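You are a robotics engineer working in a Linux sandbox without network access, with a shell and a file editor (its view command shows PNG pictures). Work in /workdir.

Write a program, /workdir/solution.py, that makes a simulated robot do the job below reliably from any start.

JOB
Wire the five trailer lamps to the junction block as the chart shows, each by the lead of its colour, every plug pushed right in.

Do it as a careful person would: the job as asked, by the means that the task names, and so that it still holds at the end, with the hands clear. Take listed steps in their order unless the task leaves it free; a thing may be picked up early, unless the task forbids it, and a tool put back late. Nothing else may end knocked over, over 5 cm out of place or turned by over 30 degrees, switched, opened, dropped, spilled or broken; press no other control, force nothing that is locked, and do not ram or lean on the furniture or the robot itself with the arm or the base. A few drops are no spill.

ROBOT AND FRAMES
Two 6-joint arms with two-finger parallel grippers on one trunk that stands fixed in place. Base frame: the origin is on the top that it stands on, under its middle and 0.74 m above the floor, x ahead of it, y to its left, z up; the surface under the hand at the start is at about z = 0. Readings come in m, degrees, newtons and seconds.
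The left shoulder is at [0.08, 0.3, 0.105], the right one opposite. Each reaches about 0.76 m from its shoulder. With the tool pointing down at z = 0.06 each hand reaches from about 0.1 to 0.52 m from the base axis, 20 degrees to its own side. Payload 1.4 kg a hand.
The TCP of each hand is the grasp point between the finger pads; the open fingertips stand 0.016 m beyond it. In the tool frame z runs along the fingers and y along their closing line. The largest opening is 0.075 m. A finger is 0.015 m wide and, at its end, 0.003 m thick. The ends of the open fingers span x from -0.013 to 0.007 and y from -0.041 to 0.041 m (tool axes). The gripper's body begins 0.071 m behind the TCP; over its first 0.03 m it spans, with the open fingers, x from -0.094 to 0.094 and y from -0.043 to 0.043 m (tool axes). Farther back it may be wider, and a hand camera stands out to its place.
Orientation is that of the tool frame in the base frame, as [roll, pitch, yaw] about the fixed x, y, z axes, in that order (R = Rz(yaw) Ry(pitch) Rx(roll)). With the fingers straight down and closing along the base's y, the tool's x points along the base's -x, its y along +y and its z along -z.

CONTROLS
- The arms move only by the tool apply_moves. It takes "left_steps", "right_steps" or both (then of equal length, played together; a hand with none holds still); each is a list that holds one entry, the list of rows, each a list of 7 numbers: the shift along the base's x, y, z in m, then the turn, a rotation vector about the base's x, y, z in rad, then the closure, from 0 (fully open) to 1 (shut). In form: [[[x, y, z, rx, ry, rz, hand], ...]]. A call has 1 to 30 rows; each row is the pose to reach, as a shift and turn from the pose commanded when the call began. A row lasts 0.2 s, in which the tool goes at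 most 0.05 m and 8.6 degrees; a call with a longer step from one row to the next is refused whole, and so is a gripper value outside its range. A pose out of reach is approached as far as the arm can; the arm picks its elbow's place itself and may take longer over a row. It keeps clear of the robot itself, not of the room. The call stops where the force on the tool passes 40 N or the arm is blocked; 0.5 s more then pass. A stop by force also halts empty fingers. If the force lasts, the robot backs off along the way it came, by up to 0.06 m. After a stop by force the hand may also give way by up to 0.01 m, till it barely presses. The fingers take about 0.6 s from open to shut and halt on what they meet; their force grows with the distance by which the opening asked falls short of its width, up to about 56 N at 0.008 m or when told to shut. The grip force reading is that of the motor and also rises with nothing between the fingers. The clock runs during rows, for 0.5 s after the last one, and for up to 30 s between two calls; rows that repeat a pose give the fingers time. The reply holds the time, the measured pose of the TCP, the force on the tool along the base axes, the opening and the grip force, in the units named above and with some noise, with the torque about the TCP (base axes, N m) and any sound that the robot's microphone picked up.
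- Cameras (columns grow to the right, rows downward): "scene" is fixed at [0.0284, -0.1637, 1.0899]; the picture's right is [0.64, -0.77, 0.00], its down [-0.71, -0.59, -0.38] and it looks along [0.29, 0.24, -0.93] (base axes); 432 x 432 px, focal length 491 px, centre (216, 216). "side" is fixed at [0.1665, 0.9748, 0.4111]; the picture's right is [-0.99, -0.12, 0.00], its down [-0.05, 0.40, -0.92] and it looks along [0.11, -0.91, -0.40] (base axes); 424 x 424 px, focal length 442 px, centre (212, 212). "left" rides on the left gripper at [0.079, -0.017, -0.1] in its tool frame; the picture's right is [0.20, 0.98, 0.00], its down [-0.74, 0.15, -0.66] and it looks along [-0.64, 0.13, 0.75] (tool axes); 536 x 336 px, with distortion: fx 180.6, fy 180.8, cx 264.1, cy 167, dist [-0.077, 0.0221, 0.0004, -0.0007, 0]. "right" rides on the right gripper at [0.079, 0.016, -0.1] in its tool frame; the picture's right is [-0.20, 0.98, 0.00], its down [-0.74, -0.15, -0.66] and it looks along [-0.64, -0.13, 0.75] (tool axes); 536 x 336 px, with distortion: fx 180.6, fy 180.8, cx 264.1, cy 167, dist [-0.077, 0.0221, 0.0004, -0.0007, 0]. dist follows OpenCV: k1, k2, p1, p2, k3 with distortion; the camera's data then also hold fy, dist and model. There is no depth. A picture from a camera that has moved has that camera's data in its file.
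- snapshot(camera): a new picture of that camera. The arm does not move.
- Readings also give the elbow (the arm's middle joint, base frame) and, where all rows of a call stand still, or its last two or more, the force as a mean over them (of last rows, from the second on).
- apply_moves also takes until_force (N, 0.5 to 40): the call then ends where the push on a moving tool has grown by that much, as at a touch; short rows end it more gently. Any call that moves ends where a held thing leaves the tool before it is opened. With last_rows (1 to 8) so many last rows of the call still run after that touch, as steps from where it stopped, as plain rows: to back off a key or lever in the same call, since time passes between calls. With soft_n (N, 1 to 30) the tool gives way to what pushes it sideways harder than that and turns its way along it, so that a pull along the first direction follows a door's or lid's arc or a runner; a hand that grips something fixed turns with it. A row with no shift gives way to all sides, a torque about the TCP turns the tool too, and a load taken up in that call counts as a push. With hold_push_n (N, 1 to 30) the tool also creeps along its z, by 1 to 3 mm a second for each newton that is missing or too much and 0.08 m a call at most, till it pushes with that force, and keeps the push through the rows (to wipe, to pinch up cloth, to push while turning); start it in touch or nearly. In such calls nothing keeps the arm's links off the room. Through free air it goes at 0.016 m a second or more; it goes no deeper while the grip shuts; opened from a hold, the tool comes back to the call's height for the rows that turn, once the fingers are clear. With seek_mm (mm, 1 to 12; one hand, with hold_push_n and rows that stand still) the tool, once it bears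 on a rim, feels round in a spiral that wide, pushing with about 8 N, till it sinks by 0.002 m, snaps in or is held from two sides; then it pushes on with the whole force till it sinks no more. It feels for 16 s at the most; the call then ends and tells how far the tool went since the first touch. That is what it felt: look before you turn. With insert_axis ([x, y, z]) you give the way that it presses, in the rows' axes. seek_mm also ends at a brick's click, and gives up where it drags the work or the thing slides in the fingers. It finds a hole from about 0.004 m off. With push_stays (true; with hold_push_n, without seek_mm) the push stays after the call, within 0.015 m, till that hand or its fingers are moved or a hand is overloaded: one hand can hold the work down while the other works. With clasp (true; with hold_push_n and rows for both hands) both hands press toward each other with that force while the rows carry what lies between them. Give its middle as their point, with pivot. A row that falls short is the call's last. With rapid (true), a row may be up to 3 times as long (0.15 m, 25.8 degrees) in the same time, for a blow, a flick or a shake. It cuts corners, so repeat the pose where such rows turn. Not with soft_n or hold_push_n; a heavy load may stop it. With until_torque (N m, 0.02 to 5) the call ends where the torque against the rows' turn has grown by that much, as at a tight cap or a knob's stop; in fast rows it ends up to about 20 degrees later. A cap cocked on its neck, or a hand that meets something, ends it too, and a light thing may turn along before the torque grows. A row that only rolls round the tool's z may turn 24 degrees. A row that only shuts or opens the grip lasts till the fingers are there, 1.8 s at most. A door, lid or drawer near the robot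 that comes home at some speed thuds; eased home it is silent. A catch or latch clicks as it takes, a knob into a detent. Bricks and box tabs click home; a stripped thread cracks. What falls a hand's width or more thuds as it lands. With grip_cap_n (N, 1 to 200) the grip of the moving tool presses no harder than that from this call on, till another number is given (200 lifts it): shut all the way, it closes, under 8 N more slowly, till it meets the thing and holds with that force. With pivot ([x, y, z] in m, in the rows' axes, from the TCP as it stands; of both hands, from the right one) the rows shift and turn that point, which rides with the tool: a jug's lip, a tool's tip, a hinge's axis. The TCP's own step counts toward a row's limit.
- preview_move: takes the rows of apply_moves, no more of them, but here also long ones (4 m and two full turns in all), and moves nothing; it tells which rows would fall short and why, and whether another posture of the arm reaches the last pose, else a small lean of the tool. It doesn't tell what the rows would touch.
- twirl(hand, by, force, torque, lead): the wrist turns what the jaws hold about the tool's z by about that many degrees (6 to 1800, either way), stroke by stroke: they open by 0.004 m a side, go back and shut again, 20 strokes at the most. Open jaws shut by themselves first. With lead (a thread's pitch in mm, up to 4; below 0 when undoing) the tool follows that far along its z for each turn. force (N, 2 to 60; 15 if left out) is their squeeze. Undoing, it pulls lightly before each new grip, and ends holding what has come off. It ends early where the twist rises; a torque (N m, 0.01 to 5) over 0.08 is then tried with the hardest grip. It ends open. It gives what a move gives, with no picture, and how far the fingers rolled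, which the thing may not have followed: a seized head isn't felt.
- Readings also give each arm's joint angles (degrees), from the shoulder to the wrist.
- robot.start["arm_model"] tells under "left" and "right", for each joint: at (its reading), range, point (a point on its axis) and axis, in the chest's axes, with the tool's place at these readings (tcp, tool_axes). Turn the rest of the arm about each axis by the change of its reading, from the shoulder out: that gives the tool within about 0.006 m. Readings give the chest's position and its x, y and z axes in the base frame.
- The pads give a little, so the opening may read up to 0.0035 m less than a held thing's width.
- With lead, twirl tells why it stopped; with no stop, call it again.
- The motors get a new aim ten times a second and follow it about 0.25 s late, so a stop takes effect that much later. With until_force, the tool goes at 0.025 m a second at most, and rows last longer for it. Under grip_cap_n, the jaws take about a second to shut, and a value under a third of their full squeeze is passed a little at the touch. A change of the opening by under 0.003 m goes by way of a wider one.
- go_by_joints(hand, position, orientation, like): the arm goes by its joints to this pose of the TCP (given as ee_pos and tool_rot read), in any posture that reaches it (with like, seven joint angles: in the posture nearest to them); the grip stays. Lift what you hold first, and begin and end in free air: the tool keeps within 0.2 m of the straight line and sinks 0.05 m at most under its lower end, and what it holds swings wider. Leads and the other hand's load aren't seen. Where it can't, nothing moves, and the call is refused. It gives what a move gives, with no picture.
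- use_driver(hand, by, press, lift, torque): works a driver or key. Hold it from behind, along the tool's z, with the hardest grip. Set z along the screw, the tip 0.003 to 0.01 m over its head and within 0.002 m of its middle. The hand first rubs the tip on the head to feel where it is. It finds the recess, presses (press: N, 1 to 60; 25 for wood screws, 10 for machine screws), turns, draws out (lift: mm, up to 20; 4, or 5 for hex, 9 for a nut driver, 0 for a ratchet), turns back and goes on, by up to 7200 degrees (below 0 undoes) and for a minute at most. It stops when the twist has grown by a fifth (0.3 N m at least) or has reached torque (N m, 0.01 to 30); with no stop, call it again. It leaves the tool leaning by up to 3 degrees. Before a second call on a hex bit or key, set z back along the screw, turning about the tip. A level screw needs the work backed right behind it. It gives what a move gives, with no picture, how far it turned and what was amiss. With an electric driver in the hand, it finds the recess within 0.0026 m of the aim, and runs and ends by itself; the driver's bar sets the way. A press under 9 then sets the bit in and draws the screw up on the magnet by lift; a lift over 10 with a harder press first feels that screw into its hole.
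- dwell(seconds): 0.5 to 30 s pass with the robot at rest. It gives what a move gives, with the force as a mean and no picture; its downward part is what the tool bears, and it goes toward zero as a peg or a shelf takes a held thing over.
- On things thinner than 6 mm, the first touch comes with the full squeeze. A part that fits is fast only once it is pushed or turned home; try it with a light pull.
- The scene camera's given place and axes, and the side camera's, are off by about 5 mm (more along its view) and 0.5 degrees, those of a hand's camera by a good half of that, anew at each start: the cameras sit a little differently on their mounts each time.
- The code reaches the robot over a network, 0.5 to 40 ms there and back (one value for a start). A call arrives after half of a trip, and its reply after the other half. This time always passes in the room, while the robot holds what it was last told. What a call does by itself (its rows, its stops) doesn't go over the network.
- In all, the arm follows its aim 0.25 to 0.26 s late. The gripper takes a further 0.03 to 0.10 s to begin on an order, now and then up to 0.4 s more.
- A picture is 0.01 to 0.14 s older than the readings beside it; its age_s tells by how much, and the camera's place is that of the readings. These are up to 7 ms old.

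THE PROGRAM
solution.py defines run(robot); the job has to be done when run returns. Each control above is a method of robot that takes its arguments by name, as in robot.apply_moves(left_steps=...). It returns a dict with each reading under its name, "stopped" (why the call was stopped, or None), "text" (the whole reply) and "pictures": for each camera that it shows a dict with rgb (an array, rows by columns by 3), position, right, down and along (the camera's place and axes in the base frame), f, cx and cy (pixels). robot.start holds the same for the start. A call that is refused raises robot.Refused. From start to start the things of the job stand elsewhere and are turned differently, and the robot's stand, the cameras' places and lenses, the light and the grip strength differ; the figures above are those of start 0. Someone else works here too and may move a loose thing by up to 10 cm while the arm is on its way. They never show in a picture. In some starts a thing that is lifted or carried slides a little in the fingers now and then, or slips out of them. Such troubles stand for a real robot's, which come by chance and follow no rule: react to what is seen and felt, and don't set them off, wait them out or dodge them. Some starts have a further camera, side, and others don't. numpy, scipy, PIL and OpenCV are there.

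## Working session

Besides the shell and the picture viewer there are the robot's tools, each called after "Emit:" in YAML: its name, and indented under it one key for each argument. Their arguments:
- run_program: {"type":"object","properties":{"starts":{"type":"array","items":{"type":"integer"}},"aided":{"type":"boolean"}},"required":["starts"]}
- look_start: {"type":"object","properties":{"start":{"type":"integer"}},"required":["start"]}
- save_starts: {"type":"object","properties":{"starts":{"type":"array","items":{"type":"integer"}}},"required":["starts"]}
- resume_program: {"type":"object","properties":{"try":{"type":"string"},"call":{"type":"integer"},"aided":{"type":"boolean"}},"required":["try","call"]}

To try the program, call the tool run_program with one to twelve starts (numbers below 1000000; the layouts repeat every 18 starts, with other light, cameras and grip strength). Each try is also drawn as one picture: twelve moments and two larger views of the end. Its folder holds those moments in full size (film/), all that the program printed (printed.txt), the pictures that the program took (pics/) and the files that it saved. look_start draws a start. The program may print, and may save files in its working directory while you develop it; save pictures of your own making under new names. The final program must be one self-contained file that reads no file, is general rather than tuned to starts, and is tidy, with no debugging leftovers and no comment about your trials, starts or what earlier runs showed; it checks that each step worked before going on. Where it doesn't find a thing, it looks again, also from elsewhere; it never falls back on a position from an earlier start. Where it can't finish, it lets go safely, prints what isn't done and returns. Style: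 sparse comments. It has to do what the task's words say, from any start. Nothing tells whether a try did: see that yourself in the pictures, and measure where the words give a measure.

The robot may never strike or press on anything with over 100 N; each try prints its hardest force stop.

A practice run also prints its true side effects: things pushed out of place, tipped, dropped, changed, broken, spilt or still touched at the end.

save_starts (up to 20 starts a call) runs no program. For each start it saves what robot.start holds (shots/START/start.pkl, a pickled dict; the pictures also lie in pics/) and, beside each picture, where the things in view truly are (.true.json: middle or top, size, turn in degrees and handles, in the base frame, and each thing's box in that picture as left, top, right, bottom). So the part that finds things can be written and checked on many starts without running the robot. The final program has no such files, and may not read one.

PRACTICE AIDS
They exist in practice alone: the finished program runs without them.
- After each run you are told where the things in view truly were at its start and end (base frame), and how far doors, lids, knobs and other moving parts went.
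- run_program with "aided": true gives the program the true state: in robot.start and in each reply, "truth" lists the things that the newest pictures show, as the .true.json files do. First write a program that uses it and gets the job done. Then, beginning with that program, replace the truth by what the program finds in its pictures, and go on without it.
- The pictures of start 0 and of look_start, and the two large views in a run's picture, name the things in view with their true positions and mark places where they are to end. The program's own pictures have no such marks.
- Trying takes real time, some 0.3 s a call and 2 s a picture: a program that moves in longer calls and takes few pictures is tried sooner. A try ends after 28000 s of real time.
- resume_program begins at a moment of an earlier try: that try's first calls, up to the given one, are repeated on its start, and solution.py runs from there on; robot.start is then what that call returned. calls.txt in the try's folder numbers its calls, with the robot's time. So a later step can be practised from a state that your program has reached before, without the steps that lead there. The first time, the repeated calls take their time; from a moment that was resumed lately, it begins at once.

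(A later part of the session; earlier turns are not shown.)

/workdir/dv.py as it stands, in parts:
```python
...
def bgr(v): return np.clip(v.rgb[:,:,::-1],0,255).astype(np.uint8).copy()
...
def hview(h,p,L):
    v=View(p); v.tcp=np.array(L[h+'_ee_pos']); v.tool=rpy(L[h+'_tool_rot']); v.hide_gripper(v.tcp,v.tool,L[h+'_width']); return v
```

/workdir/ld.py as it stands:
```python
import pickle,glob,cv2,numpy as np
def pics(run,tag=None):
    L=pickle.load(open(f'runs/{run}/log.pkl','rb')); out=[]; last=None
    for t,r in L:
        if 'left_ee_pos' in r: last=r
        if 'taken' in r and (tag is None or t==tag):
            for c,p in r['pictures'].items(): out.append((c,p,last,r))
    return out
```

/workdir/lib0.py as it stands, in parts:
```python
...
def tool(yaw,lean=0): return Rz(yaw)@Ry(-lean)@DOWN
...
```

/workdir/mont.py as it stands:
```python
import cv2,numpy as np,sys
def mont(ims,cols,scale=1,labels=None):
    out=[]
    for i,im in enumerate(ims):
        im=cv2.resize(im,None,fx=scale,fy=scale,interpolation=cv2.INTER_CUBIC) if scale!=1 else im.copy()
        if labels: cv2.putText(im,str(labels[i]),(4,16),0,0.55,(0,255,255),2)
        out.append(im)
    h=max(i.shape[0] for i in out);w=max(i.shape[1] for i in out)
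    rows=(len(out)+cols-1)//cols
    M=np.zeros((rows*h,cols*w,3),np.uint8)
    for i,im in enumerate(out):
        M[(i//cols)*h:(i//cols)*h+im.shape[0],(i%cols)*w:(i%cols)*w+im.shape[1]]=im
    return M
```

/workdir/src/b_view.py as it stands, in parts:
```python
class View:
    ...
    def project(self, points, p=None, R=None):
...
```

```bash
cd /workdir; cat src/c_board.py src/d_plug.py; cat src/dv.py 2>/dev/null || cat dv.py
```

```text
def peak(score):
    """Sub-pixel row and column of the highest inner value, or None if it lies on the border."""
    i, j = np.unravel_index(np.argmax(score), score.shape)
    if not (0 < i < score.shape[0] - 1 and 0 < j < score.shape[1] - 1):
        return None
    top = 2 * score[i, j] + 1e-9
    return (i + 0.5 * (score[i + 1, j] - score[i - 1, j]) / (top - score[i + 1, j] - score[i - 1, j]),
            j + 0.5 * (score[i, j + 1] - score[i, j - 1]) / (top - score[i, j + 1] - score[i, j - 1]))


class Board:
    """The row of lamps and the block: x runs into the sockets, y to the left."""

    PIXEL = 0.0005
    RING = np.exp(-((np.hypot(*np.mgrid[-18:19, -18:19]) * PIXEL - 0.0056) / 0.0014) ** 2).astype(np.float32)

    def __init__(self, origin, yaw):
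        self.origin, self.yaw = np.array(origin, float), yaw
        self.labels = {}

    @property
    def R(self):
        return about(Z, self.yaw)

    def world(self, local):
        return self.origin + np.asarray(local, float) @ self.R.T

    def local(self, points):
        return (np.asarray(points, float) - self.origin) @ self.R

    def socket(self, name):
        return self.world([0, SOCKETS[name], SOCKET_Z])

    @classmethod
    def from_lenses(cls, views):
        """Coarse place from the red and orange lenses, or None."""
        step, best = 0.004, (0, None)
        for yaw in range(-12, 13, 2):
            points = grid([0.2, -0.8, 0.069], step * Y, step * X, 400, 130) @ about(Z, yaw).T
            total = 0
            for colour in ("red", "orange"):
                seen = sum(v.sample(v.mask(colour), v.project(points)) for v in views)
                seen = np.minimum(seen, 1.5).astype(np.float32)
                for name, width, depth, _, lens in HOUSINGS:
                    if lens == colour:
                        mean = cv2.blur(seen, (round((width - 0.008) / step), round((depth - 0.008) / step)))
                        total = total + np.roll(mean, (-round(depth / 2 / step), -round(SOCKETS[name] / step)), (0, 1))
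            at = np.unravel_index(np.argmax(total), total.shape)
            if total[at] - 0.01 * abs(yaw) > best[0]:
                best = (total[at] - 0.01 * abs(yaw), cls(points[at] * [1, 1, 0], yaw))
        return best[1] if best[0] > 1.2 else None

    def face(self, view, y, z, columns, rows, pose=()):
        """The front plane round (y, z) as a flat grey picture, and which of it can be seen."""
        corner = [0, y + (columns - 1) / 2 * self.PIXEL, z + (rows - 1) / 2 * self.PIXEL]
        uv = view.project(self.world(grid(corner, -self.PIXEL * Y, -self.PIXEL * Z, columns, rows)), *pose)
        return view.sample(view.grey, uv, cv2.INTER_CUBIC), view.visible(uv)

    def match(self, view, pose, y, z, patch, reach=6):
        """Pixel at which a patch of the front plane shows, or None."""
        rows, columns = patch.shape
        image, seen = self.face(view, y, z, columns + 2 * reach, rows + 2 * reach, pose)
        if seen[reach:-reach, reach:-reach].mean() < 0.7:
            return None
        score = cv2.matchTemplate(image, patch, cv2.TM_CCOEFF_NORMED)
        at = peak(score)
        if at is None or score.max() < (0.62 if patch is self.RING else 0.8):
            return None
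        point = self.world([0, y - (at[1] - reach) * self.PIXEL, z - (at[0] - reach) * self.PIXEL])
        return view.project(point, *pose)

    def candidates(self, view):
        """Pixels that look like a socket's ring or a known label: {feature: (place, pixels, evidence)}."""
        image, seen = self.face(view, -0.06, SOCKET_Z, 1800, 200)
        found = {}
        for key, (y, z, patch) in [("ring", (0, 0, self.RING))] + list(self.labels.items()):
            middle = round((0.39 - y) / self.PIXEL)
            low, high = (0, 1800) if key == "ring" else (max(middle - 90, 0), min(middle + 90, 1800))
            if seen[:, low:high].mean() < 0.1:
                continue
            score = cv2.matchTemplate(image[:, low:high], patch, cv2.TM_CCOEFF_NORMED)
            floor = 0.55 if key == "ring" else 0.75
            i, j = np.nonzero((score == ndimage.maximum_filter(score, 13)) & (score > floor))
            rows, columns = i + patch.shape[0] // 2, j + low + patch.shape[1] // 2
            keep = seen[rows, columns]
            if not keep.any():
                continue
            local = np.c_[0 * rows, -0.06 + (899.5 - columns) * self.PIXEL, SOCKET_Z + (99.5 - rows) * self.PIXEL]
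            hits = view.project(self.world(local[keep])), score[i, j][keep] - floor
            if key == "ring":
                found.update({name: (self.socket(name), hits[0], 2 + 16 * hits[1]) for name in SOCKETS})
            else:
                found[key] = (self.world([0, y, z]), hits[0], 1 + 12 * hits[1])
        return found

    def locate(self, view, pivot, spread=(0.035, 0.008), skip=()):
        """Corrects the view's camera pose against the board. Gives the features used, if any."""
        sigma = np.repeat(spread, 3)
        p0, R0 = view.p.copy(), view.R.copy()

        def pose(x):
            tilt = turn(x[:3] * sigma[:3])
            return pivot + tilt @ (p0 - pivot) + x[3:] * sigma[3:], tilt @ R0

        found = {k: v for k, v in self.candidates(view).items() if k not in skip}
        if not found:
            return []
        places = np.array([v[0] for v in found.values()])
        base = view.project(places)
        jac = np.stack([(view.project(places, *pose(d)) - base) / 0.1 for d in 0.1 * np.eye(6)], -1)
        pairs = [(n, uv - base[n], gain) for n, v in enumerate(found.values()) for uv, gain in zip(*v[1:])]
        owner, shift, gain = (np.array(column) for column in zip(*pairs))
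        x = self.associate(jac[owner], shift, gain, owner)
        if x is None:
            return []
        features = {name: (SOCKETS[name], SOCKET_Z, self.RING) for name in SOCKETS if name not in skip}
        features.update(self.labels)
        for reach in (9, 5):
            hits = {k: self.match(view, pose(x), *v, reach) for k, v in features.items()}
            keys = [k for k in hits if hits[k] is not None]
            if not keys:
                return []
            places = np.array([self.world([0, *features[k][:2]]) for k in keys])
            pixels = np.array([hits[k] for k in keys])
            x = solve(lambda x: ((view.project(places, *pose(x)) - pixels).ravel() / 0.3, x), x, [0.01] * 6, 4)
        view.p, view.R = pose(x)
        return [k for k, miss in zip(keys, np.linalg.norm(view.project(places) - pixels, axis=1)) if miss < 1.0]

    @staticmethod
    def associate(jac, shift, gain, owner):
        """The pose change that best explains the candidates, grown greedily from each likely one."""
        def fits(x, cov):
            spread = jac @ cov @ jac.transpose(0, 2, 1) + 1.5 ** 2 * np.eye(2)
            miss = shift - jac @ x
            inverse = np.linalg.inv(spread)
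            return np.einsum("ni,nij,nj->n", miss, inverse, miss), miss, inverse

        first = fits(np.zeros(6), np.eye(6))[0]
        best = (0, None)
        for seed in np.argsort(first / 2 - gain)[:25]:
            x, cov, total, n = np.zeros(6), np.eye(6), 0, seed
            free = np.ones(len(owner), bool)
            cost, miss, inverse = fits(x, cov)
            while free[n] and cost[n] < 14:
                total += gain[n] - cost[n] / 2
                kalman = cov @ jac[n].T @ inverse[n]
                x, cov = x + kalman @ miss[n], cov - kalman @ jac[n] @ cov
                free &= owner != owner[n]
                cost, miss, inverse = fits(x, cov)
                n = np.argmax(np.where(free & (cost < 14), gain - cost / 2, -99))
                if gain[n] < cost[n] / 2:
                    break
            if total > best[0]:
                best = (total, x)
        return best[1]

    def learn_labels(self, view, rings, sharpest):
        """Keeps the print over these rings as patches, to steer by once plugs hide the rings."""
        for name in rings:
            for offset in (0.0,) if name.isdigit() else (-0.02, 0.0, 0.02):
                y, z = SOCKETS[name] + offset, SOCKET_Z + (0.018 if name.isdigit() else 0.014)
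                ray = self.world([0, y, z]) - view.p
                sharpness = (ray @ self.R[:, 0]) / (ray @ ray)
                image, seen = self.face(view, y, z, 41, 35 if name.isdigit() else 27)
                if seen.all() and image.std() > 0.05 and sharpness > sharpest.get((name, offset), 2.0):
                    sharpest[name, offset] = sharpness
                    self.labels[name, offset] = (y, z, image)


# Weights on red, green and blue that are high on a lead of that colour and low beside it.
SIGNAL = {"yellow": (0.2, 1.8, -2.0), "green": (-2.5, 2.5, 0.0), "blue": (-1.2, 0.0, 1.2),
          "brown": (5.5, -4.0, -1.5), "white": (0.0, -0.8, 1.8)}


class Plug:
    """front: middle of the barrel's front face; axis: the way that the pin points."""

    def __init__(self, colour, front, axis, score=0.0):
        self.colour, self.front, self.axis, self.score = colour, np.array(front, float), unit(axis), score

    def at(self, behind):
        return self.front - np.multiply.outer(behind, self.axis)

    @property
    def middle(self):
        return self.at(BARREL / 2)

    def moved(self, shift, R):
        return Plug(self.colour, shift + R @ self.front, R @ self.axis, self.score)

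    def outline(self, eye, from_behind):
        """Points on the outline as seen from eye, and a way out of the plug at each."""
        off = eye - self.front
        off = off - (off @ self.axis) * self.axis
        near, side = unit(off), unit(np.cross(self.axis, off))
        edge = np.arccos(min(RADIUS / (np.linalg.norm(off) + 1e-9), 0.9))
        far = 0.0 if from_behind else np.pi
        front = far + np.radians([-66, -48, -30, -12, 12, 30, 48, 66] if from_behind else [-70, -55, -40, 40, 55, 70])
        rear = np.pi - far + np.radians([-72, -58, 58, 72])
        stations = np.linspace(0.002, BARREL - 0.002, 7)
        boot = np.array([0.55, 0.75, 0.93])
        behind = np.r_[0 * front, 0 * rear + BARREL - 0.0005, stations, stations, np.tile(BARREL + boot * (BOOT - BARREL), 2)]
        radius = np.r_[np.full(len(front) + len(rear) + 14, RADIUS), np.tile(0.0047 - 0.0018 * boot, 2)]
        angle = np.r_[front, rear, np.repeat([edge, -edge], 7), np.repeat([edge, -edge], 3)]
        out = np.outer(np.cos(angle), near) + np.outer(np.sin(angle), side)
        points = self.at(behind) + radius[:, None] * out
        along = np.tile(self.axis, (len(angle), 1))
        ends = len(front) + len(rear)
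        along[:ends] = np.cross(self.axis, out[:ends])
        out[:len(front)] += self.axis
        out[len(front):ends] -= self.axis
        normal = unit(np.cross(along, points - eye))
        return points, normal * np.sign(np.sum(normal * out, 1))[:, None]


def edges(view, plug, from_behind, reach):
    """Where the picture has the plug's outline: pixels, outward normals and how sure each is."""
    points, out = plug.outline(view.p, from_behind)
    uv = view.project(points)
    normal = unit(view.project(points + 0.0005 * out) - uv)
    steps = np.arange(-reach - 2, reach + 2.01, 0.5)
    line = uv[:, None] + steps[None, :, None] * normal[:, None]
    sideways = normal[:, None, ::-1] * [0.6, -0.6]
    signal = (view.tone @ np.array(SIGNAL[plug.colour])).astype(np.float32)
    profile = sum(view.sample(signal, line + k * sideways, cv2.INTER_CUBIC) for k in (-1, 0, 1)) / 3
    drop = -ndimage.gaussian_filter1d(profile, 1.3, axis=1, order=1, mode="nearest") * 2
    own = view.sample(view.mask(plug.colour), line - 1.5 * normal[:, None])
    merit = drop * (0.25 + own) * np.exp(-0.5 * (steps / reach) ** 2)
    n, k = np.arange(len(uv)), 3 + np.argmax(merit[:, 3:-3], 1)
    for _ in range(2):
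        k = k + np.argmax(drop[n[:, None], k[:, None] + [-1, 0, 1]], 1) - 1
    a, b, c = drop[n, k - 1], drop[n, k], drop[n, k + 1]
    offset = steps[k] + 0.5 * np.clip(0.5 * (c - a) / np.maximum(2 * b - a - c, 1e-6), -1, 1)
    sure = ramp(b, 0.015, 0.12) * view.inside(uv, 3) * (0.4 + 0.6 * own[n, k])
    return uv + offset[:, None] * normal, normal, sure


def fit_plug(view, make, count, reaches=(4, 2.5, 1.5)):
    """Fits the plug's outline; make(x) gives the plug for count numbers that are each about 0 +- 1."""
    x = np.zeros(count)
    first = make(x)
    from_behind = (view.p - first.middle) @ first.axis < 0

    def residual(x):
        uv = view.project(make(x).outline(view.p, from_behind)[0])
        return np.sum((uv - pixels) * normal, 1) * sure / 0.5, x

    for reach in reaches:
        pixels, normal, sure = edges(view, make(x), from_behind, reach)
        x = solve(residual, x, [0.01] * count, 3, soft=reach)
    plug = make(x)
    miss = residual(x)[0] * 0.5 / np.maximum(sure, 1e-6)
    plug.score = float(np.mean(np.minimum(2 * sure, 1) * (np.abs(miss) < 0.9)))
    return plug


def on_table(view, guess, height=0.002, reaches=(4, 2.5, 1.5)):
    """Refines a plug that lies at about the guessed height."""
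    ray = guess.middle - view.p
    ray = ray / max(-ray[2], 0.01)
    size = 4 * np.linalg.norm(guess.middle - view.p) / view.K[0, 0]

    def make(x):
        axis = about(Z, 10 * x[2]) @ guess.axis * [1, 1, 0] + 0.05 * x[4] * Z
        middle = guess.middle + 2 * size * np.array([x[0], x[1], 0]) + height * x[3] * ray
        return Plug(guess.colour, middle + unit(axis) * BARREL / 2, axis)

    return fit_plug(view, make, 5, reaches)


def likeness(view, plugs):
    """How well each plug's shape matches its colour's mask: a filled barrel, a bare rim, a lead behind."""
    front = np.array([p.front for p in plugs])[:, None]
    axis = np.array([p.axis for p in plugs])[:, None]
    ray = unit(front - axis * BARREL / 2 - view.p)
    side = unit(np.cross(axis, ray))
    slant = np.abs(np.sum(axis * ray, -1, keepdims=True))
    bulge = RADIUS * np.minimum(slant / np.sqrt(1.001 - slant ** 2), 3)

    def shown(behind, across, swell=0):
        behind, across = (np.array(v, float)[None, :, None] for v in zip(*itertools.product(behind, across)))
        uv = view.project(front - axis * (behind + swell * bulge) + side * across)
        return view.sample(view.mask(plugs[0].colour), uv), view.visible(uv)

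    def mean(value, seen):
        return (value * seen).sum(1) / np.maximum(seen.sum(1), 1)

    body, body_seen = shown(np.linspace(0.003, 0.026, 6), (-0.004, 0, 0.004))
    rim = mean(*shown((0.004, 0.014, 0.024), (-0.012, 0.012)))
    ahead = mean(*shown((-0.006, -0.012, -0.018), (-0.003, 0, 0.003), -1))
    neck = mean(*shown((0.040, 0.048), (-0.008, 0.008), 1))
    lead, lead_seen = shown((0.034, 0.040, 0.047, 0.054), (-0.002, 0, 0.002))
    lead = mean(lead.reshape(-1, 4, 3).max(2), lead_seen[:, 1::3])
    fill = mean(body, body_seen) * ramp(body_seen.mean(1), 0.3, 0.8)
    return fill * (0.65 + 0.35 * np.minimum(lead / np.maximum(0.8 * fill, 0.1), 1)) - 0.8 * rim - 0.6 * ahead - 0.4 * neck


def find_plugs(view, colour, board, middle=(0.27, 0.0), span=(0.27, 0.68)):
    """The plugs of that colour that lie on the table in this picture, likeliest first."""
    step = 0.002
    points = grid([middle[0] - span[0], middle[1] - span[1], RADIUS], step * Y, step * X,
                  round(2 * span[1] / step), round(2 * span[0] / step))
    uv = view.project(points)
    sharp = np.linalg.norm(points - view.p, axis=-1) / view.K[0, 0] < 0.0034
    steep = view.p[2] > 0.22 * np.linalg.norm(points - view.p, axis=-1)
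    mask = view.sample(view.mask(colour), uv) * view.visible(uv)
    blob = cv2.GaussianBlur(mask, (0, 0), 2.2) - 0.7 * cv2.GaussianBlur(mask, (0, 0), 8)
    tops = ((blob == ndimage.maximum_filter(blob, 9)) & (blob > 0.25) & sharp & steep
            & (board.local(points)[..., 0] < 0.012))
    found = []
    for spot in points[tops][np.argsort(-blob[tops])[:8]]:
        guesses = [Plug(colour, spot + toward(a) * (BARREL / 2 + slide), toward(a))
                   for a in range(0, 360, 12) for slide in (-0.008, -0.004, 0, 0.004, 0.008)]
        scores = likeness(view, guesses)
        if scores.max() < 0.2:
            continue
        plug = on_table(view, guesses[np.argmax(scores)])
        plug.score = float(likeness(view, [plug])[0] * (0.5 + 0.5 * plug.score))
        if plug.score > 0.25:
            found.append(plug)
    found.sort(key=lambda p: -p.score)
    return [p for n, p in enumerate(found) if all(np.linalg.norm(p.middle - q.middle) > 0.02 for q in found[:n])]
import os,glob
os.environ['OPENBLAS_NUM_THREADS']='1'
def source(): return ''.join(open(f).read() for f in sorted(glob.glob('/workdir/src/[a-y]_*.py')))
exec(compile(source(),'core','exec'))
from mont import mont
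from ld import pics
import pickle,json
np.set_printoptions(precision=2,suppress=True,linewidth=200)
BGR=dict(yellow=(0,255,255),white=(255,255,255),brown=(40,90,200),green=(0,220,0),blue=(255,90,0),red=(200,0,200),orange=(0,140,255))
def seg(v):
    return np.clip(sum(v.mask(c)[...,None]*np.array(BGR[c]) for c in BGR),0,255).astype(np.uint8)
def bgr(v): return np.clip(v.rgb[:,:,::-1],0,255).astype(np.uint8).copy()
def rpy(a): return Rotation.from_euler('xyz',a,degrees=True).as_matrix()
def hview(h,p,L):
    v=View(p); v.tcp=np.array(L[h+'_ee_pos']); v.tool=rpy(L[h+'_tool_rot']); v.hide_gripper(v.tcp,v.tool,L[h+'_width']); return v
```

```bash
cd /workdir; cat lib0.py; cat solution.py | head -120; cat ld.py mont.py t1.py t2.py; ls runs runs/002_start0 runs/003_start0; python3 -c "
import pickle
s=pickle.load(open('shots/0/start.pkl','rb'))
print(s.keys()); import json; print(json.dumps(s['arm_model'],indent=0).replace('\n',' '))
"
```

```text
import numpy as np, pickle, time, cv2
from scipy.spatial.transform import Rotation as Rot
def rpy(a): return Rot.from_euler('xyz',a,degrees=True).as_matrix()
DOWN=np.diag([-1.,1,-1])
def Rz(a): return Rot.from_euler('z',a,degrees=True).as_matrix()
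def Ry(a): return Rot.from_euler('y',a,degrees=True).as_matrix()
def tool(yaw,lean=0): return Rz(yaw)@Ry(-lean)@DOWN
class B:
    def __init__(s,robot):
        s.r=robot; s.last=robot.start; s.log=[]
        s.cmd={h:[np.array(s.last[h+'_ee_pos']),rpy(s.last[h+'_tool_rot'])] for h in('left','right')}
        s.g={'left':0,'right':0}
    def pose(s,h): return np.array(s.last[h+'_ee_pos']),rpy(s.last[h+'_tool_rot'])
    def go(s,h,p=None,R=None,g=None,step=0.03,n=None,hold=0,tag='',**kw):
        p0,R0=s.cmd[h]
        p=p0 if p is None else np.array(p,float); R=R0 if R is None else R
        if g is not None: s.g[h]=g
        d=p-p0; w=Rot.from_matrix(R@R0.T).as_rotvec()
        n=n or int(max(1,np.ceil(np.linalg.norm(d)/step),np.ceil(np.linalg.norm(w)/0.13)))
        rows=[[*(d*k/n),*(w*k/n),s.g[h]] for k in range(1,n+1)]
        rows+= [rows[-1]]*hold
        t=time.time()
        s.last=s.r.apply_moves(**{h+'_steps':[[[float(x) for x in r] for r in rows]]},**kw)
        s.cmd[h]=[p,R]
        pm,Rm=s.pose(h)
        print(tag,h,'t',s.last['time'],'real %.1f'%(time.time()-t),'cmd',p.round(4),'err mm',((pm-p)*1e3).round(1),'rot',np.degrees(Rot.from_matrix(Rm@R.T).as_rotvec()).round(1),'F',s.last[h+'_ft_force'],'w',s.last[h+'_width'],s.last[h+'_finger_force'],'q',s.last[h+'_joint angles'],s.last['stopped'],list(s.last.get('pictures',{})))
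        s.log.append((tag,s.last))
        return s.last
    def snap(s,c,tag=''):
        t=time.time()
        r=s.r.snapshot(camera=c); s.log.append((tag,r)); print('snap',c,tag,'%.1f'%(time.time()-t),list(r)); return r
    def save(s): pickle.dump(s.log,open('log.pkl','wb'))
import numpy as np, pickle, time, cv2
from scipy.spatial.transform import Rotation as Rot
def rpy(a): return Rot.from_euler('xyz',a,degrees=True).as_matrix()
DOWN=np.diag([-1.,1,-1])
def Rz(a): return Rot.from_euler('z',a,degrees=True).as_matrix()
def Ry(a): return Rot.from_euler('y',a,degrees=True).as_matrix()
def tool(yaw,lean=0): return Rz(yaw)@Ry(-lean)@DOWN
class B:
    def __init__(s,robot):
        s.r=robot; s.last=robot.start; s.log=[]
        s.cmd={h:[np.array(s.last[h+'_ee_pos']),rpy(s.last[h+'_tool_rot'])] for h in('left','right')}
        s.g={'left':0,'right':0}
    def pose(s,h): return np.array(s.last[h+'_ee_pos']),rpy(s.last[h+'_tool_rot'])
    def go(s,h,p=None,R=None,g=None,step=0.03,n=None,hold=0,tag='',**kw):
        p0,R0=s.cmd[h]
        p=p0 if p is None else np.array(p,float); R=R0 if R is None else R
        if g is not None: s.g[h]=g
        d=p-p0; w=Rot.from_matrix(R@R0.T).as_rotvec()
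        n=n or int(max(1,np.ceil(np.linalg.norm(d)/step),np.ceil(np.linalg.norm(w)/0.13)))
        rows=[[*(d*k/n),*(w*k/n),s.g[h]] for k in range(1,n+1)]
        rows+= [rows[-1]]*hold
        t=time.time()
        s.last=s.r.apply_moves(**{h+'_steps':[[[float(x) for x in r] for r in rows]]},**kw)
        s.cmd[h]=[p,R]
        pm,Rm=s.pose(h)
        print(tag,h,'t',s.last['time'],'real %.1f'%(time.time()-t),'cmd',p.round(4),'err mm',((pm-p)*1e3).round(1),'rot',np.degrees(Rot.from_matrix(Rm@R.T).as_rotvec()).round(1),'F',s.last[h+'_ft_force'],'w',s.last[h+'_width'],s.last[h+'_finger_force'],'q',s.last[h+'_joint angles'],s.last['stopped'],list(s.last.get('pictures',{})))
        s.log.append((tag,s.last))
        return s.last
    def snap(s,c,tag=''):
        t=time.time()
        r=s.r.snapshot(camera=c); s.log.append((tag,r)); print('snap',c,tag,'%.1f'%(time.time()-t),list(r)); return r
    def save(s): pickle.dump(s.log,open('log.pkl','wb'))
def run(robot):
    b=B(robot)
    ch=[t for t in robot.start['truth'] if 'chart' in t['name']]
    cx=ch[0]['centre'][0]-0.648 if ch else 0
    for h,sg in(('left',1),('right',-1)):
        b.go(h,[0.33+cx,0.4*sg,0.10],tool(0))
        for y,x,z,lean,yaw in((0.42,0.39,0.05,25,0),(0.34,0.40,0.04,10,0),(0.26,0.38,0.06,40,0),(0.18,0.40,0.04,20,0),(0.1,0.39,0.05,30,0),(0.02,0.38,0.05,25,0),(0.1,0.33,0.12,15,0),(0.3,0.36,0.10,0,0),(0.3,0.3,0.15,0,0),(0.3,0.36,0.1,10,-30*sg)):
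            b.go(h,[x+cx,y*sg,z],tool(yaw,lean),step=0.045,hold=1); b.snap(h,'board')
        b.go(h,[0.2,0.5*sg,0.15],tool(0),step=0.045)
    b.snap('scene')
    if 'side' in robot.start['pictures']: b.snap('side')
    b.go('left',[0.3,0.15,0.06],tool(0),step=0.045,g=0.83)
    b.go('right',[0.3,-0.08,0.06],tool(90,35),step=0.045,g=0); b.snap('right','other')
    b.go('left',[0.3,0.15,0.06],tool(-90),step=0.045); b.snap('right','other')
    b.go('left',g=0.0,hold=2); b.snap('right','other')
    for g in (0,0.5,0.7,0.83,1):
        b.go('left',g=g,hold=2); b.snap('left','fingers')
    b.save()
import pickle,glob,cv2,numpy as np
def pics(run,tag=None):
    L=pickle.load(open(f'runs/{run}/log.pkl','rb')); out=[]; last=None
    for t,r in L:
        if 'left_ee_pos' in r: last=r
        if 'taken' in r and (tag is None or t==tag):
            for c,p in r['pictures'].items(): out.append((c,p,last,r))
    return out
import cv2,numpy as np,sys
def mont(ims,cols,scale=1,labels=None):
    out=[]
    for i,im in enumerate(ims):
        im=cv2.resize(im,None,fx=scale,fy=scale,interpolation=cv2.INTER_CUBIC) if scale!=1 else im.copy()
        if labels: cv2.putText(im,str(labels[i]),(4,16),0,0.55,(0,255,255),2)
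        out.append(im)
    h=max(i.shape[0] for i in out);w=max(i.shape[1] for i in out)
    rows=(len(out)+cols-1)//cols
    M=np.zeros((rows*h,cols*w,3),np.uint8)
    for i,im in enumerate(out):
        M[(i//cols)*h:(i//cols)*h+im.shape[0],(i%cols)*w:(i%cols)*w+im.shape[1]]=im
    return M
from dv import *
import time
for i in range(18):
    s=pickle.load(open(f'shots/{i}/start.pkl','rb')); t=time.time()
    b=Board.from_lenses([View(p) for p in s['pictures'].values()]); b2=Board.from_lenses([View(p) for c,p in s['pictures'].items() if c!='side'])
    print(i,b and (b.origin[:2]*1e3,b.yaw),b2 and (b2.origin[:2]*1e3,b2.yaw),'%.1f'%(time.time()-t))
BP={0:(0.435,0.160),1:(0.435,0.102),4:(0.387,0.1),6:(0.433,0.001),8:(0.33,0.044),13:(0.433,0.1)}
ims=[];crops=[]
for st in (1,4):
    b=Board([*BP[st],0],0); sh={}
    P=pics(f'003_start{st}','board')
    for rnd in (0,1):
      for k,(h,p,L,r) in enumerate(P):
        v=hview(h,p,L); t=time.time(); p0=v.p.copy()
        f=b.locate(v,v.tcp); rings=[x for x in f if isinstance(x,str)]
        if rnd==0 and len(rings)>=3: b.learn_labels(v,rings,sh)
        if rnd: print(st,k,len(rings),len(f)-len(rings),(v.p-p0)*1e3,'%.2f'%(time.time()-t),end=' | ')
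        if rnd and k in(0,13):
            for T in r['truth']:
                if 'plug' in T['name'] and np.linalg.norm(T['centre']-v.p)<0.15:
                    c=np.array(T['centre']); c[2]=0.0065
                    crops.append(np.clip(v.sample(v.rgb,v.project(grid(c+[0.02,0.04,0],-0.0002*Y,-0.0002*X,400,200)),cv2.INTER_CUBIC),0,255)[:,:,::-1].astype(np.uint8))
        if rnd and k in (4,15): im=bgr(v); im[v.own>0.5]=im[v.own>0.5]//2+np.uint8([0,60,0]); ims.append(im)
    print(len(b.labels))
for c in crops:
    for x in range(0,400,25): cv2.line(c,(x,0),(x,12),(0,0,255))
cv2.imwrite('v/a.png',np.vstack([mont(crops[:8],4),cv2.resize(mont(ims[:3],3),(1600,336))]))
from dv import *
import time
def draw(im,v,p,k=1,col=(0,0,255)):
    pts=v.project(p.outline(v.p,(v.p-p.middle)@p.axis<0)[0])
    for u in pts: cv2.circle(im,tuple(np.round((u+0.5)*k-0.5).astype(int)),1,col,-1)
if __name__=='__main__':
  for i in range(18):
    s=pickle.load(open(f'shots/{i}/start.pkl','rb'))
    V={c:(View(p) if c in('scene','side') else hview(c,p,s)) for c,p in s['pictures'].items()}
    b=Board.from_lenses(list(V.values())); T=[t for t in json.load(open(f'shots/{i}/pics/000_scene.true.json'))['things'] if 'plug' in t['name']]
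    t=time.time(); line=''
    for c,v in V.items():
        good=[];bad=[]
        for col in COLOURS:
            for p in find_plugs(v,col,b):
                d=min([np.linalg.norm(p.at(0.0155)[:2]-x['centre'][:2]) for x in T if col in x['name']])
                flip=p.axis[1]*p.front[1]<0
                (good if d<0.035 and not flip else bad).append(f"{col[:2]}{p.score*10:.0f}"+('' if d<0.035 else f'@{p.front[0]:.2f},{p.front[1]:.2f}')+('F' if flip else ''))
        line+=f" | {c[:2]} {' '.join(good)}"+(f" BAD {' '.join(bad)}" if bad else '')
    print(i,'%.1f'%(time.time()-t),line)
runs:
002_start0
003_start0
003_start1
003_start13
003_start4
003_start6
003_start8

runs/002_start0:
calls.txt
film
film.png
log.pkl
pics
printed.txt
solution.py

runs/003_start0:
calls.txt
film
film.png
log.pkl
pics
printed.txt
solution.py
dict_keys(['stopped', 'text', 'time', 'left_ee_pos', 'left_tool_rot', 'left_ft_force', 'left_ft_torque', 'left_width', 'left_finger_force', 'left_joint angles', 'left_elbow', 'right_ee_pos', 'right_tool_rot', 'right_ft_force', 'right_ft_torque', 'right_width', 'right_finger_force', 'right_joint angles', 'right_elbow', 'chest position', 'chest axes', 'pictures', 'arm_model'])
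{ "left": { "at": [ 0.22, 25.06, 0.0, 71.42, 83.56, 89.84, 0.37 ], "range": [ [ -148.0, 173.0 ], [ -88.0, 118.0 ], [ 0.0, 0.0 ], [ 2.0, 175.0 ], [ -88.0, 88.0 ], [ 2.0, 178.0 ], [ -118.0, 118.0 ] ], "point": [ [ 0.06, 0.3, -0.0409 ], [ 0.08, 0.2999, 0.0 ], [ 0.08, 0.2999, 0.0 ], [ 0.1918, 0.2995, 0.2392 ], [ 0.442, 0.2985, 0.2711 ], [ 0.4815, 0.2984, 0.1971 ], [ 0.442, 0.2984, 0.1618 ] ], "axis": [ [ 0.0, 0.0, -1.0 ], [ 0.0039, 1.0, 0.0 ], [ 0.0, 0.0, 0.0 ], [ 0.0039, 1.0, 0.0 ], [ 0.0039, 1.0, 0.0 ], [ 1.0, -0.0039, -0.0007 ], [ 0.0007, 0.0027, 1.0 ] ], "slides": [ false, false, false, false, false, false, false ], "tcp": [ 0.3979, 0.298, 0.0309 ], "tool_axes": [ [ -1.0, -0.0025, 0.0007 ], [ -0.0025, 1.0, -0.0027 ], [ -0.0007, -0.0027, -1.0 ] ] }, "right": { "at": [ 0.24, 24.92, 0.0, 72.65, 82.67, 89.91, 0.81 ], "range": [ [ -148.0, 173.0 ], [ -88.0, 118.0 ], [ 0.0, 0.0 ], [ 2.0, 175.0 ], [ -88.0, 88.0 ], [ 2.0, 178.0 ], [ -118.0, 118.0 ] ], "point": [ [ 0.06, -0.3, -0.0409 ], [ 0.08, -0.2999, 0.0 ], [ 0.08, -0.2999, 0.0 ], [ 0.1913, -0.2994, 0.2394 ], [ 0.442, -0.2984, 0.2666 ], [ 0.4812, -0.2983, 0.1924 ], [ 0.4415, -0.2984, 0.1573 ] ], "axis": [ [ 0.0, 0.0, 1.0 ], [ -0.0041, 1.0, 0.0 ], [ 0.0, 0.0, 0.0 ], [ -0.0041, 1.0, 0.0 ], [ -0.0041, 1.0, 0.0 ], [ -1.0, -0.0041, 0.0044 ], [ -0.0044, 0.0015, -1.0 ] ], "slides": [ false, false, false, false, false, false, false ], "tcp": [ 0.397, -0.2977, 0.0265 ], "tool_axes": [ [ -0.9999, 0.0101, 0.0044 ], [ 0.0101, 0.9999, 0.0014 ], [ -0.0044, 0.0015, -1.0 ] ] } }
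```

View /workdir/start0/pics/000_scene.png

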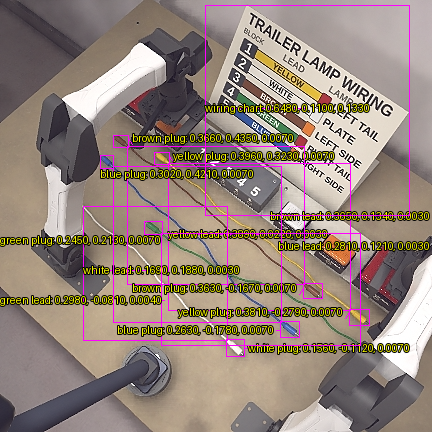

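View /workdir/runs/002_start0/film.png

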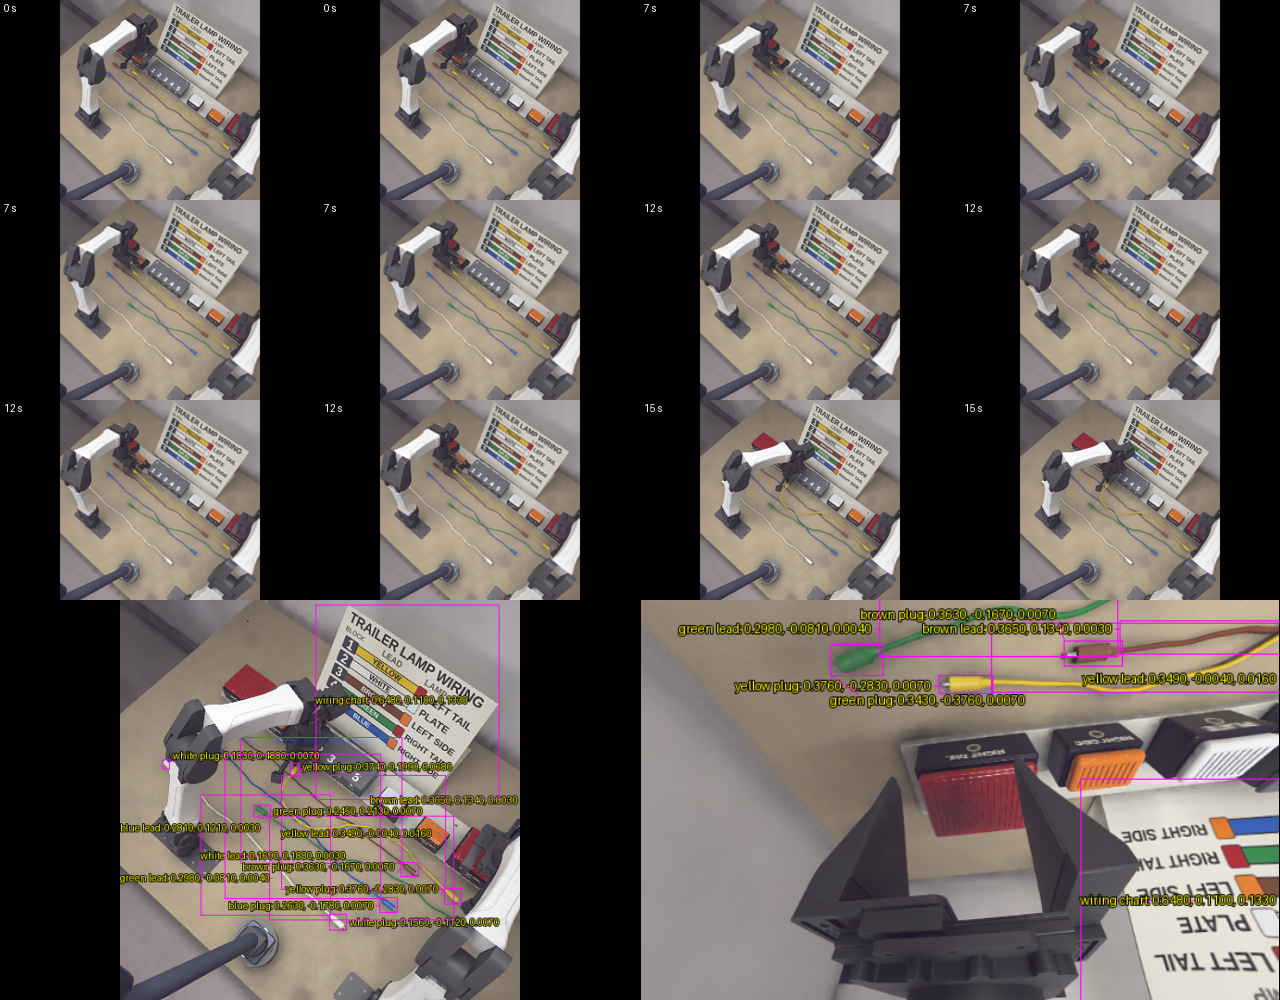

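```bash
cd /workdir; cat > t3.py <<'E'
from dv import *
ims=[]
for st in (0,1,6):
    P=pics(f'003_start{st}','fingers')
    for h,p,L,r in [P[0],P[2],P[3]]:
        v=hview(h,p,L); k=4
        im=cv2.resize(bgr(v)[110:250,190:340],None,fx=k,fy=k,interpolation=cv2.INTER_CUBIC)
        w=L[h+'_width']
        for s in (-1,1):
            for pt,c in (((0.007,s*w/2,0.016),(0,0,255)),((-0.004,s*w/2,0.016),(0,255,0)),((0.007,s*(w/2+.003),0.016),(255,0,0)),((0.007,s*w/2,0.0),(0,255,255)),((-0.017,s*w/2,0.0),(255,255,0))):
                u=v.project(v.tcp+v.tool@np.array(pt))
                cv2.circle(im,tuple(np.round((u-[190,110]+0.5)*k-0.5).astype(int)),2,c,-1)
        ims.append(im); print(st,w,(v.p-v.tcp)@v.tool*1e3,v.K[0,0])
cv2.imwrite('v/a.png',mont(ims,3))
E
python3 t3.py
```

```text
0 0.0752 [  78.2   -15.45 -100.35] 180.6
0 0.0228 [  78.2   -15.73 -100.32] 180.6
0 0.013 [  78.2   -15.73 -100.32] 180.6
1 0.0749 [  79.6   -16.34 -100.34] 180.6
1 0.023 [  79.73  -16.13 -100.27] 180.6
1 0.0129 [  79.73  -16.23 -100.27] 180.6
6 0.075 [ 78.31 -17.36 -99.96] 180.6
6 0.0229 [  78.13  -17.26 -100.1 ] 180.6
6 0.013 [  78.13  -17.26 -100.  ] 180.6
```

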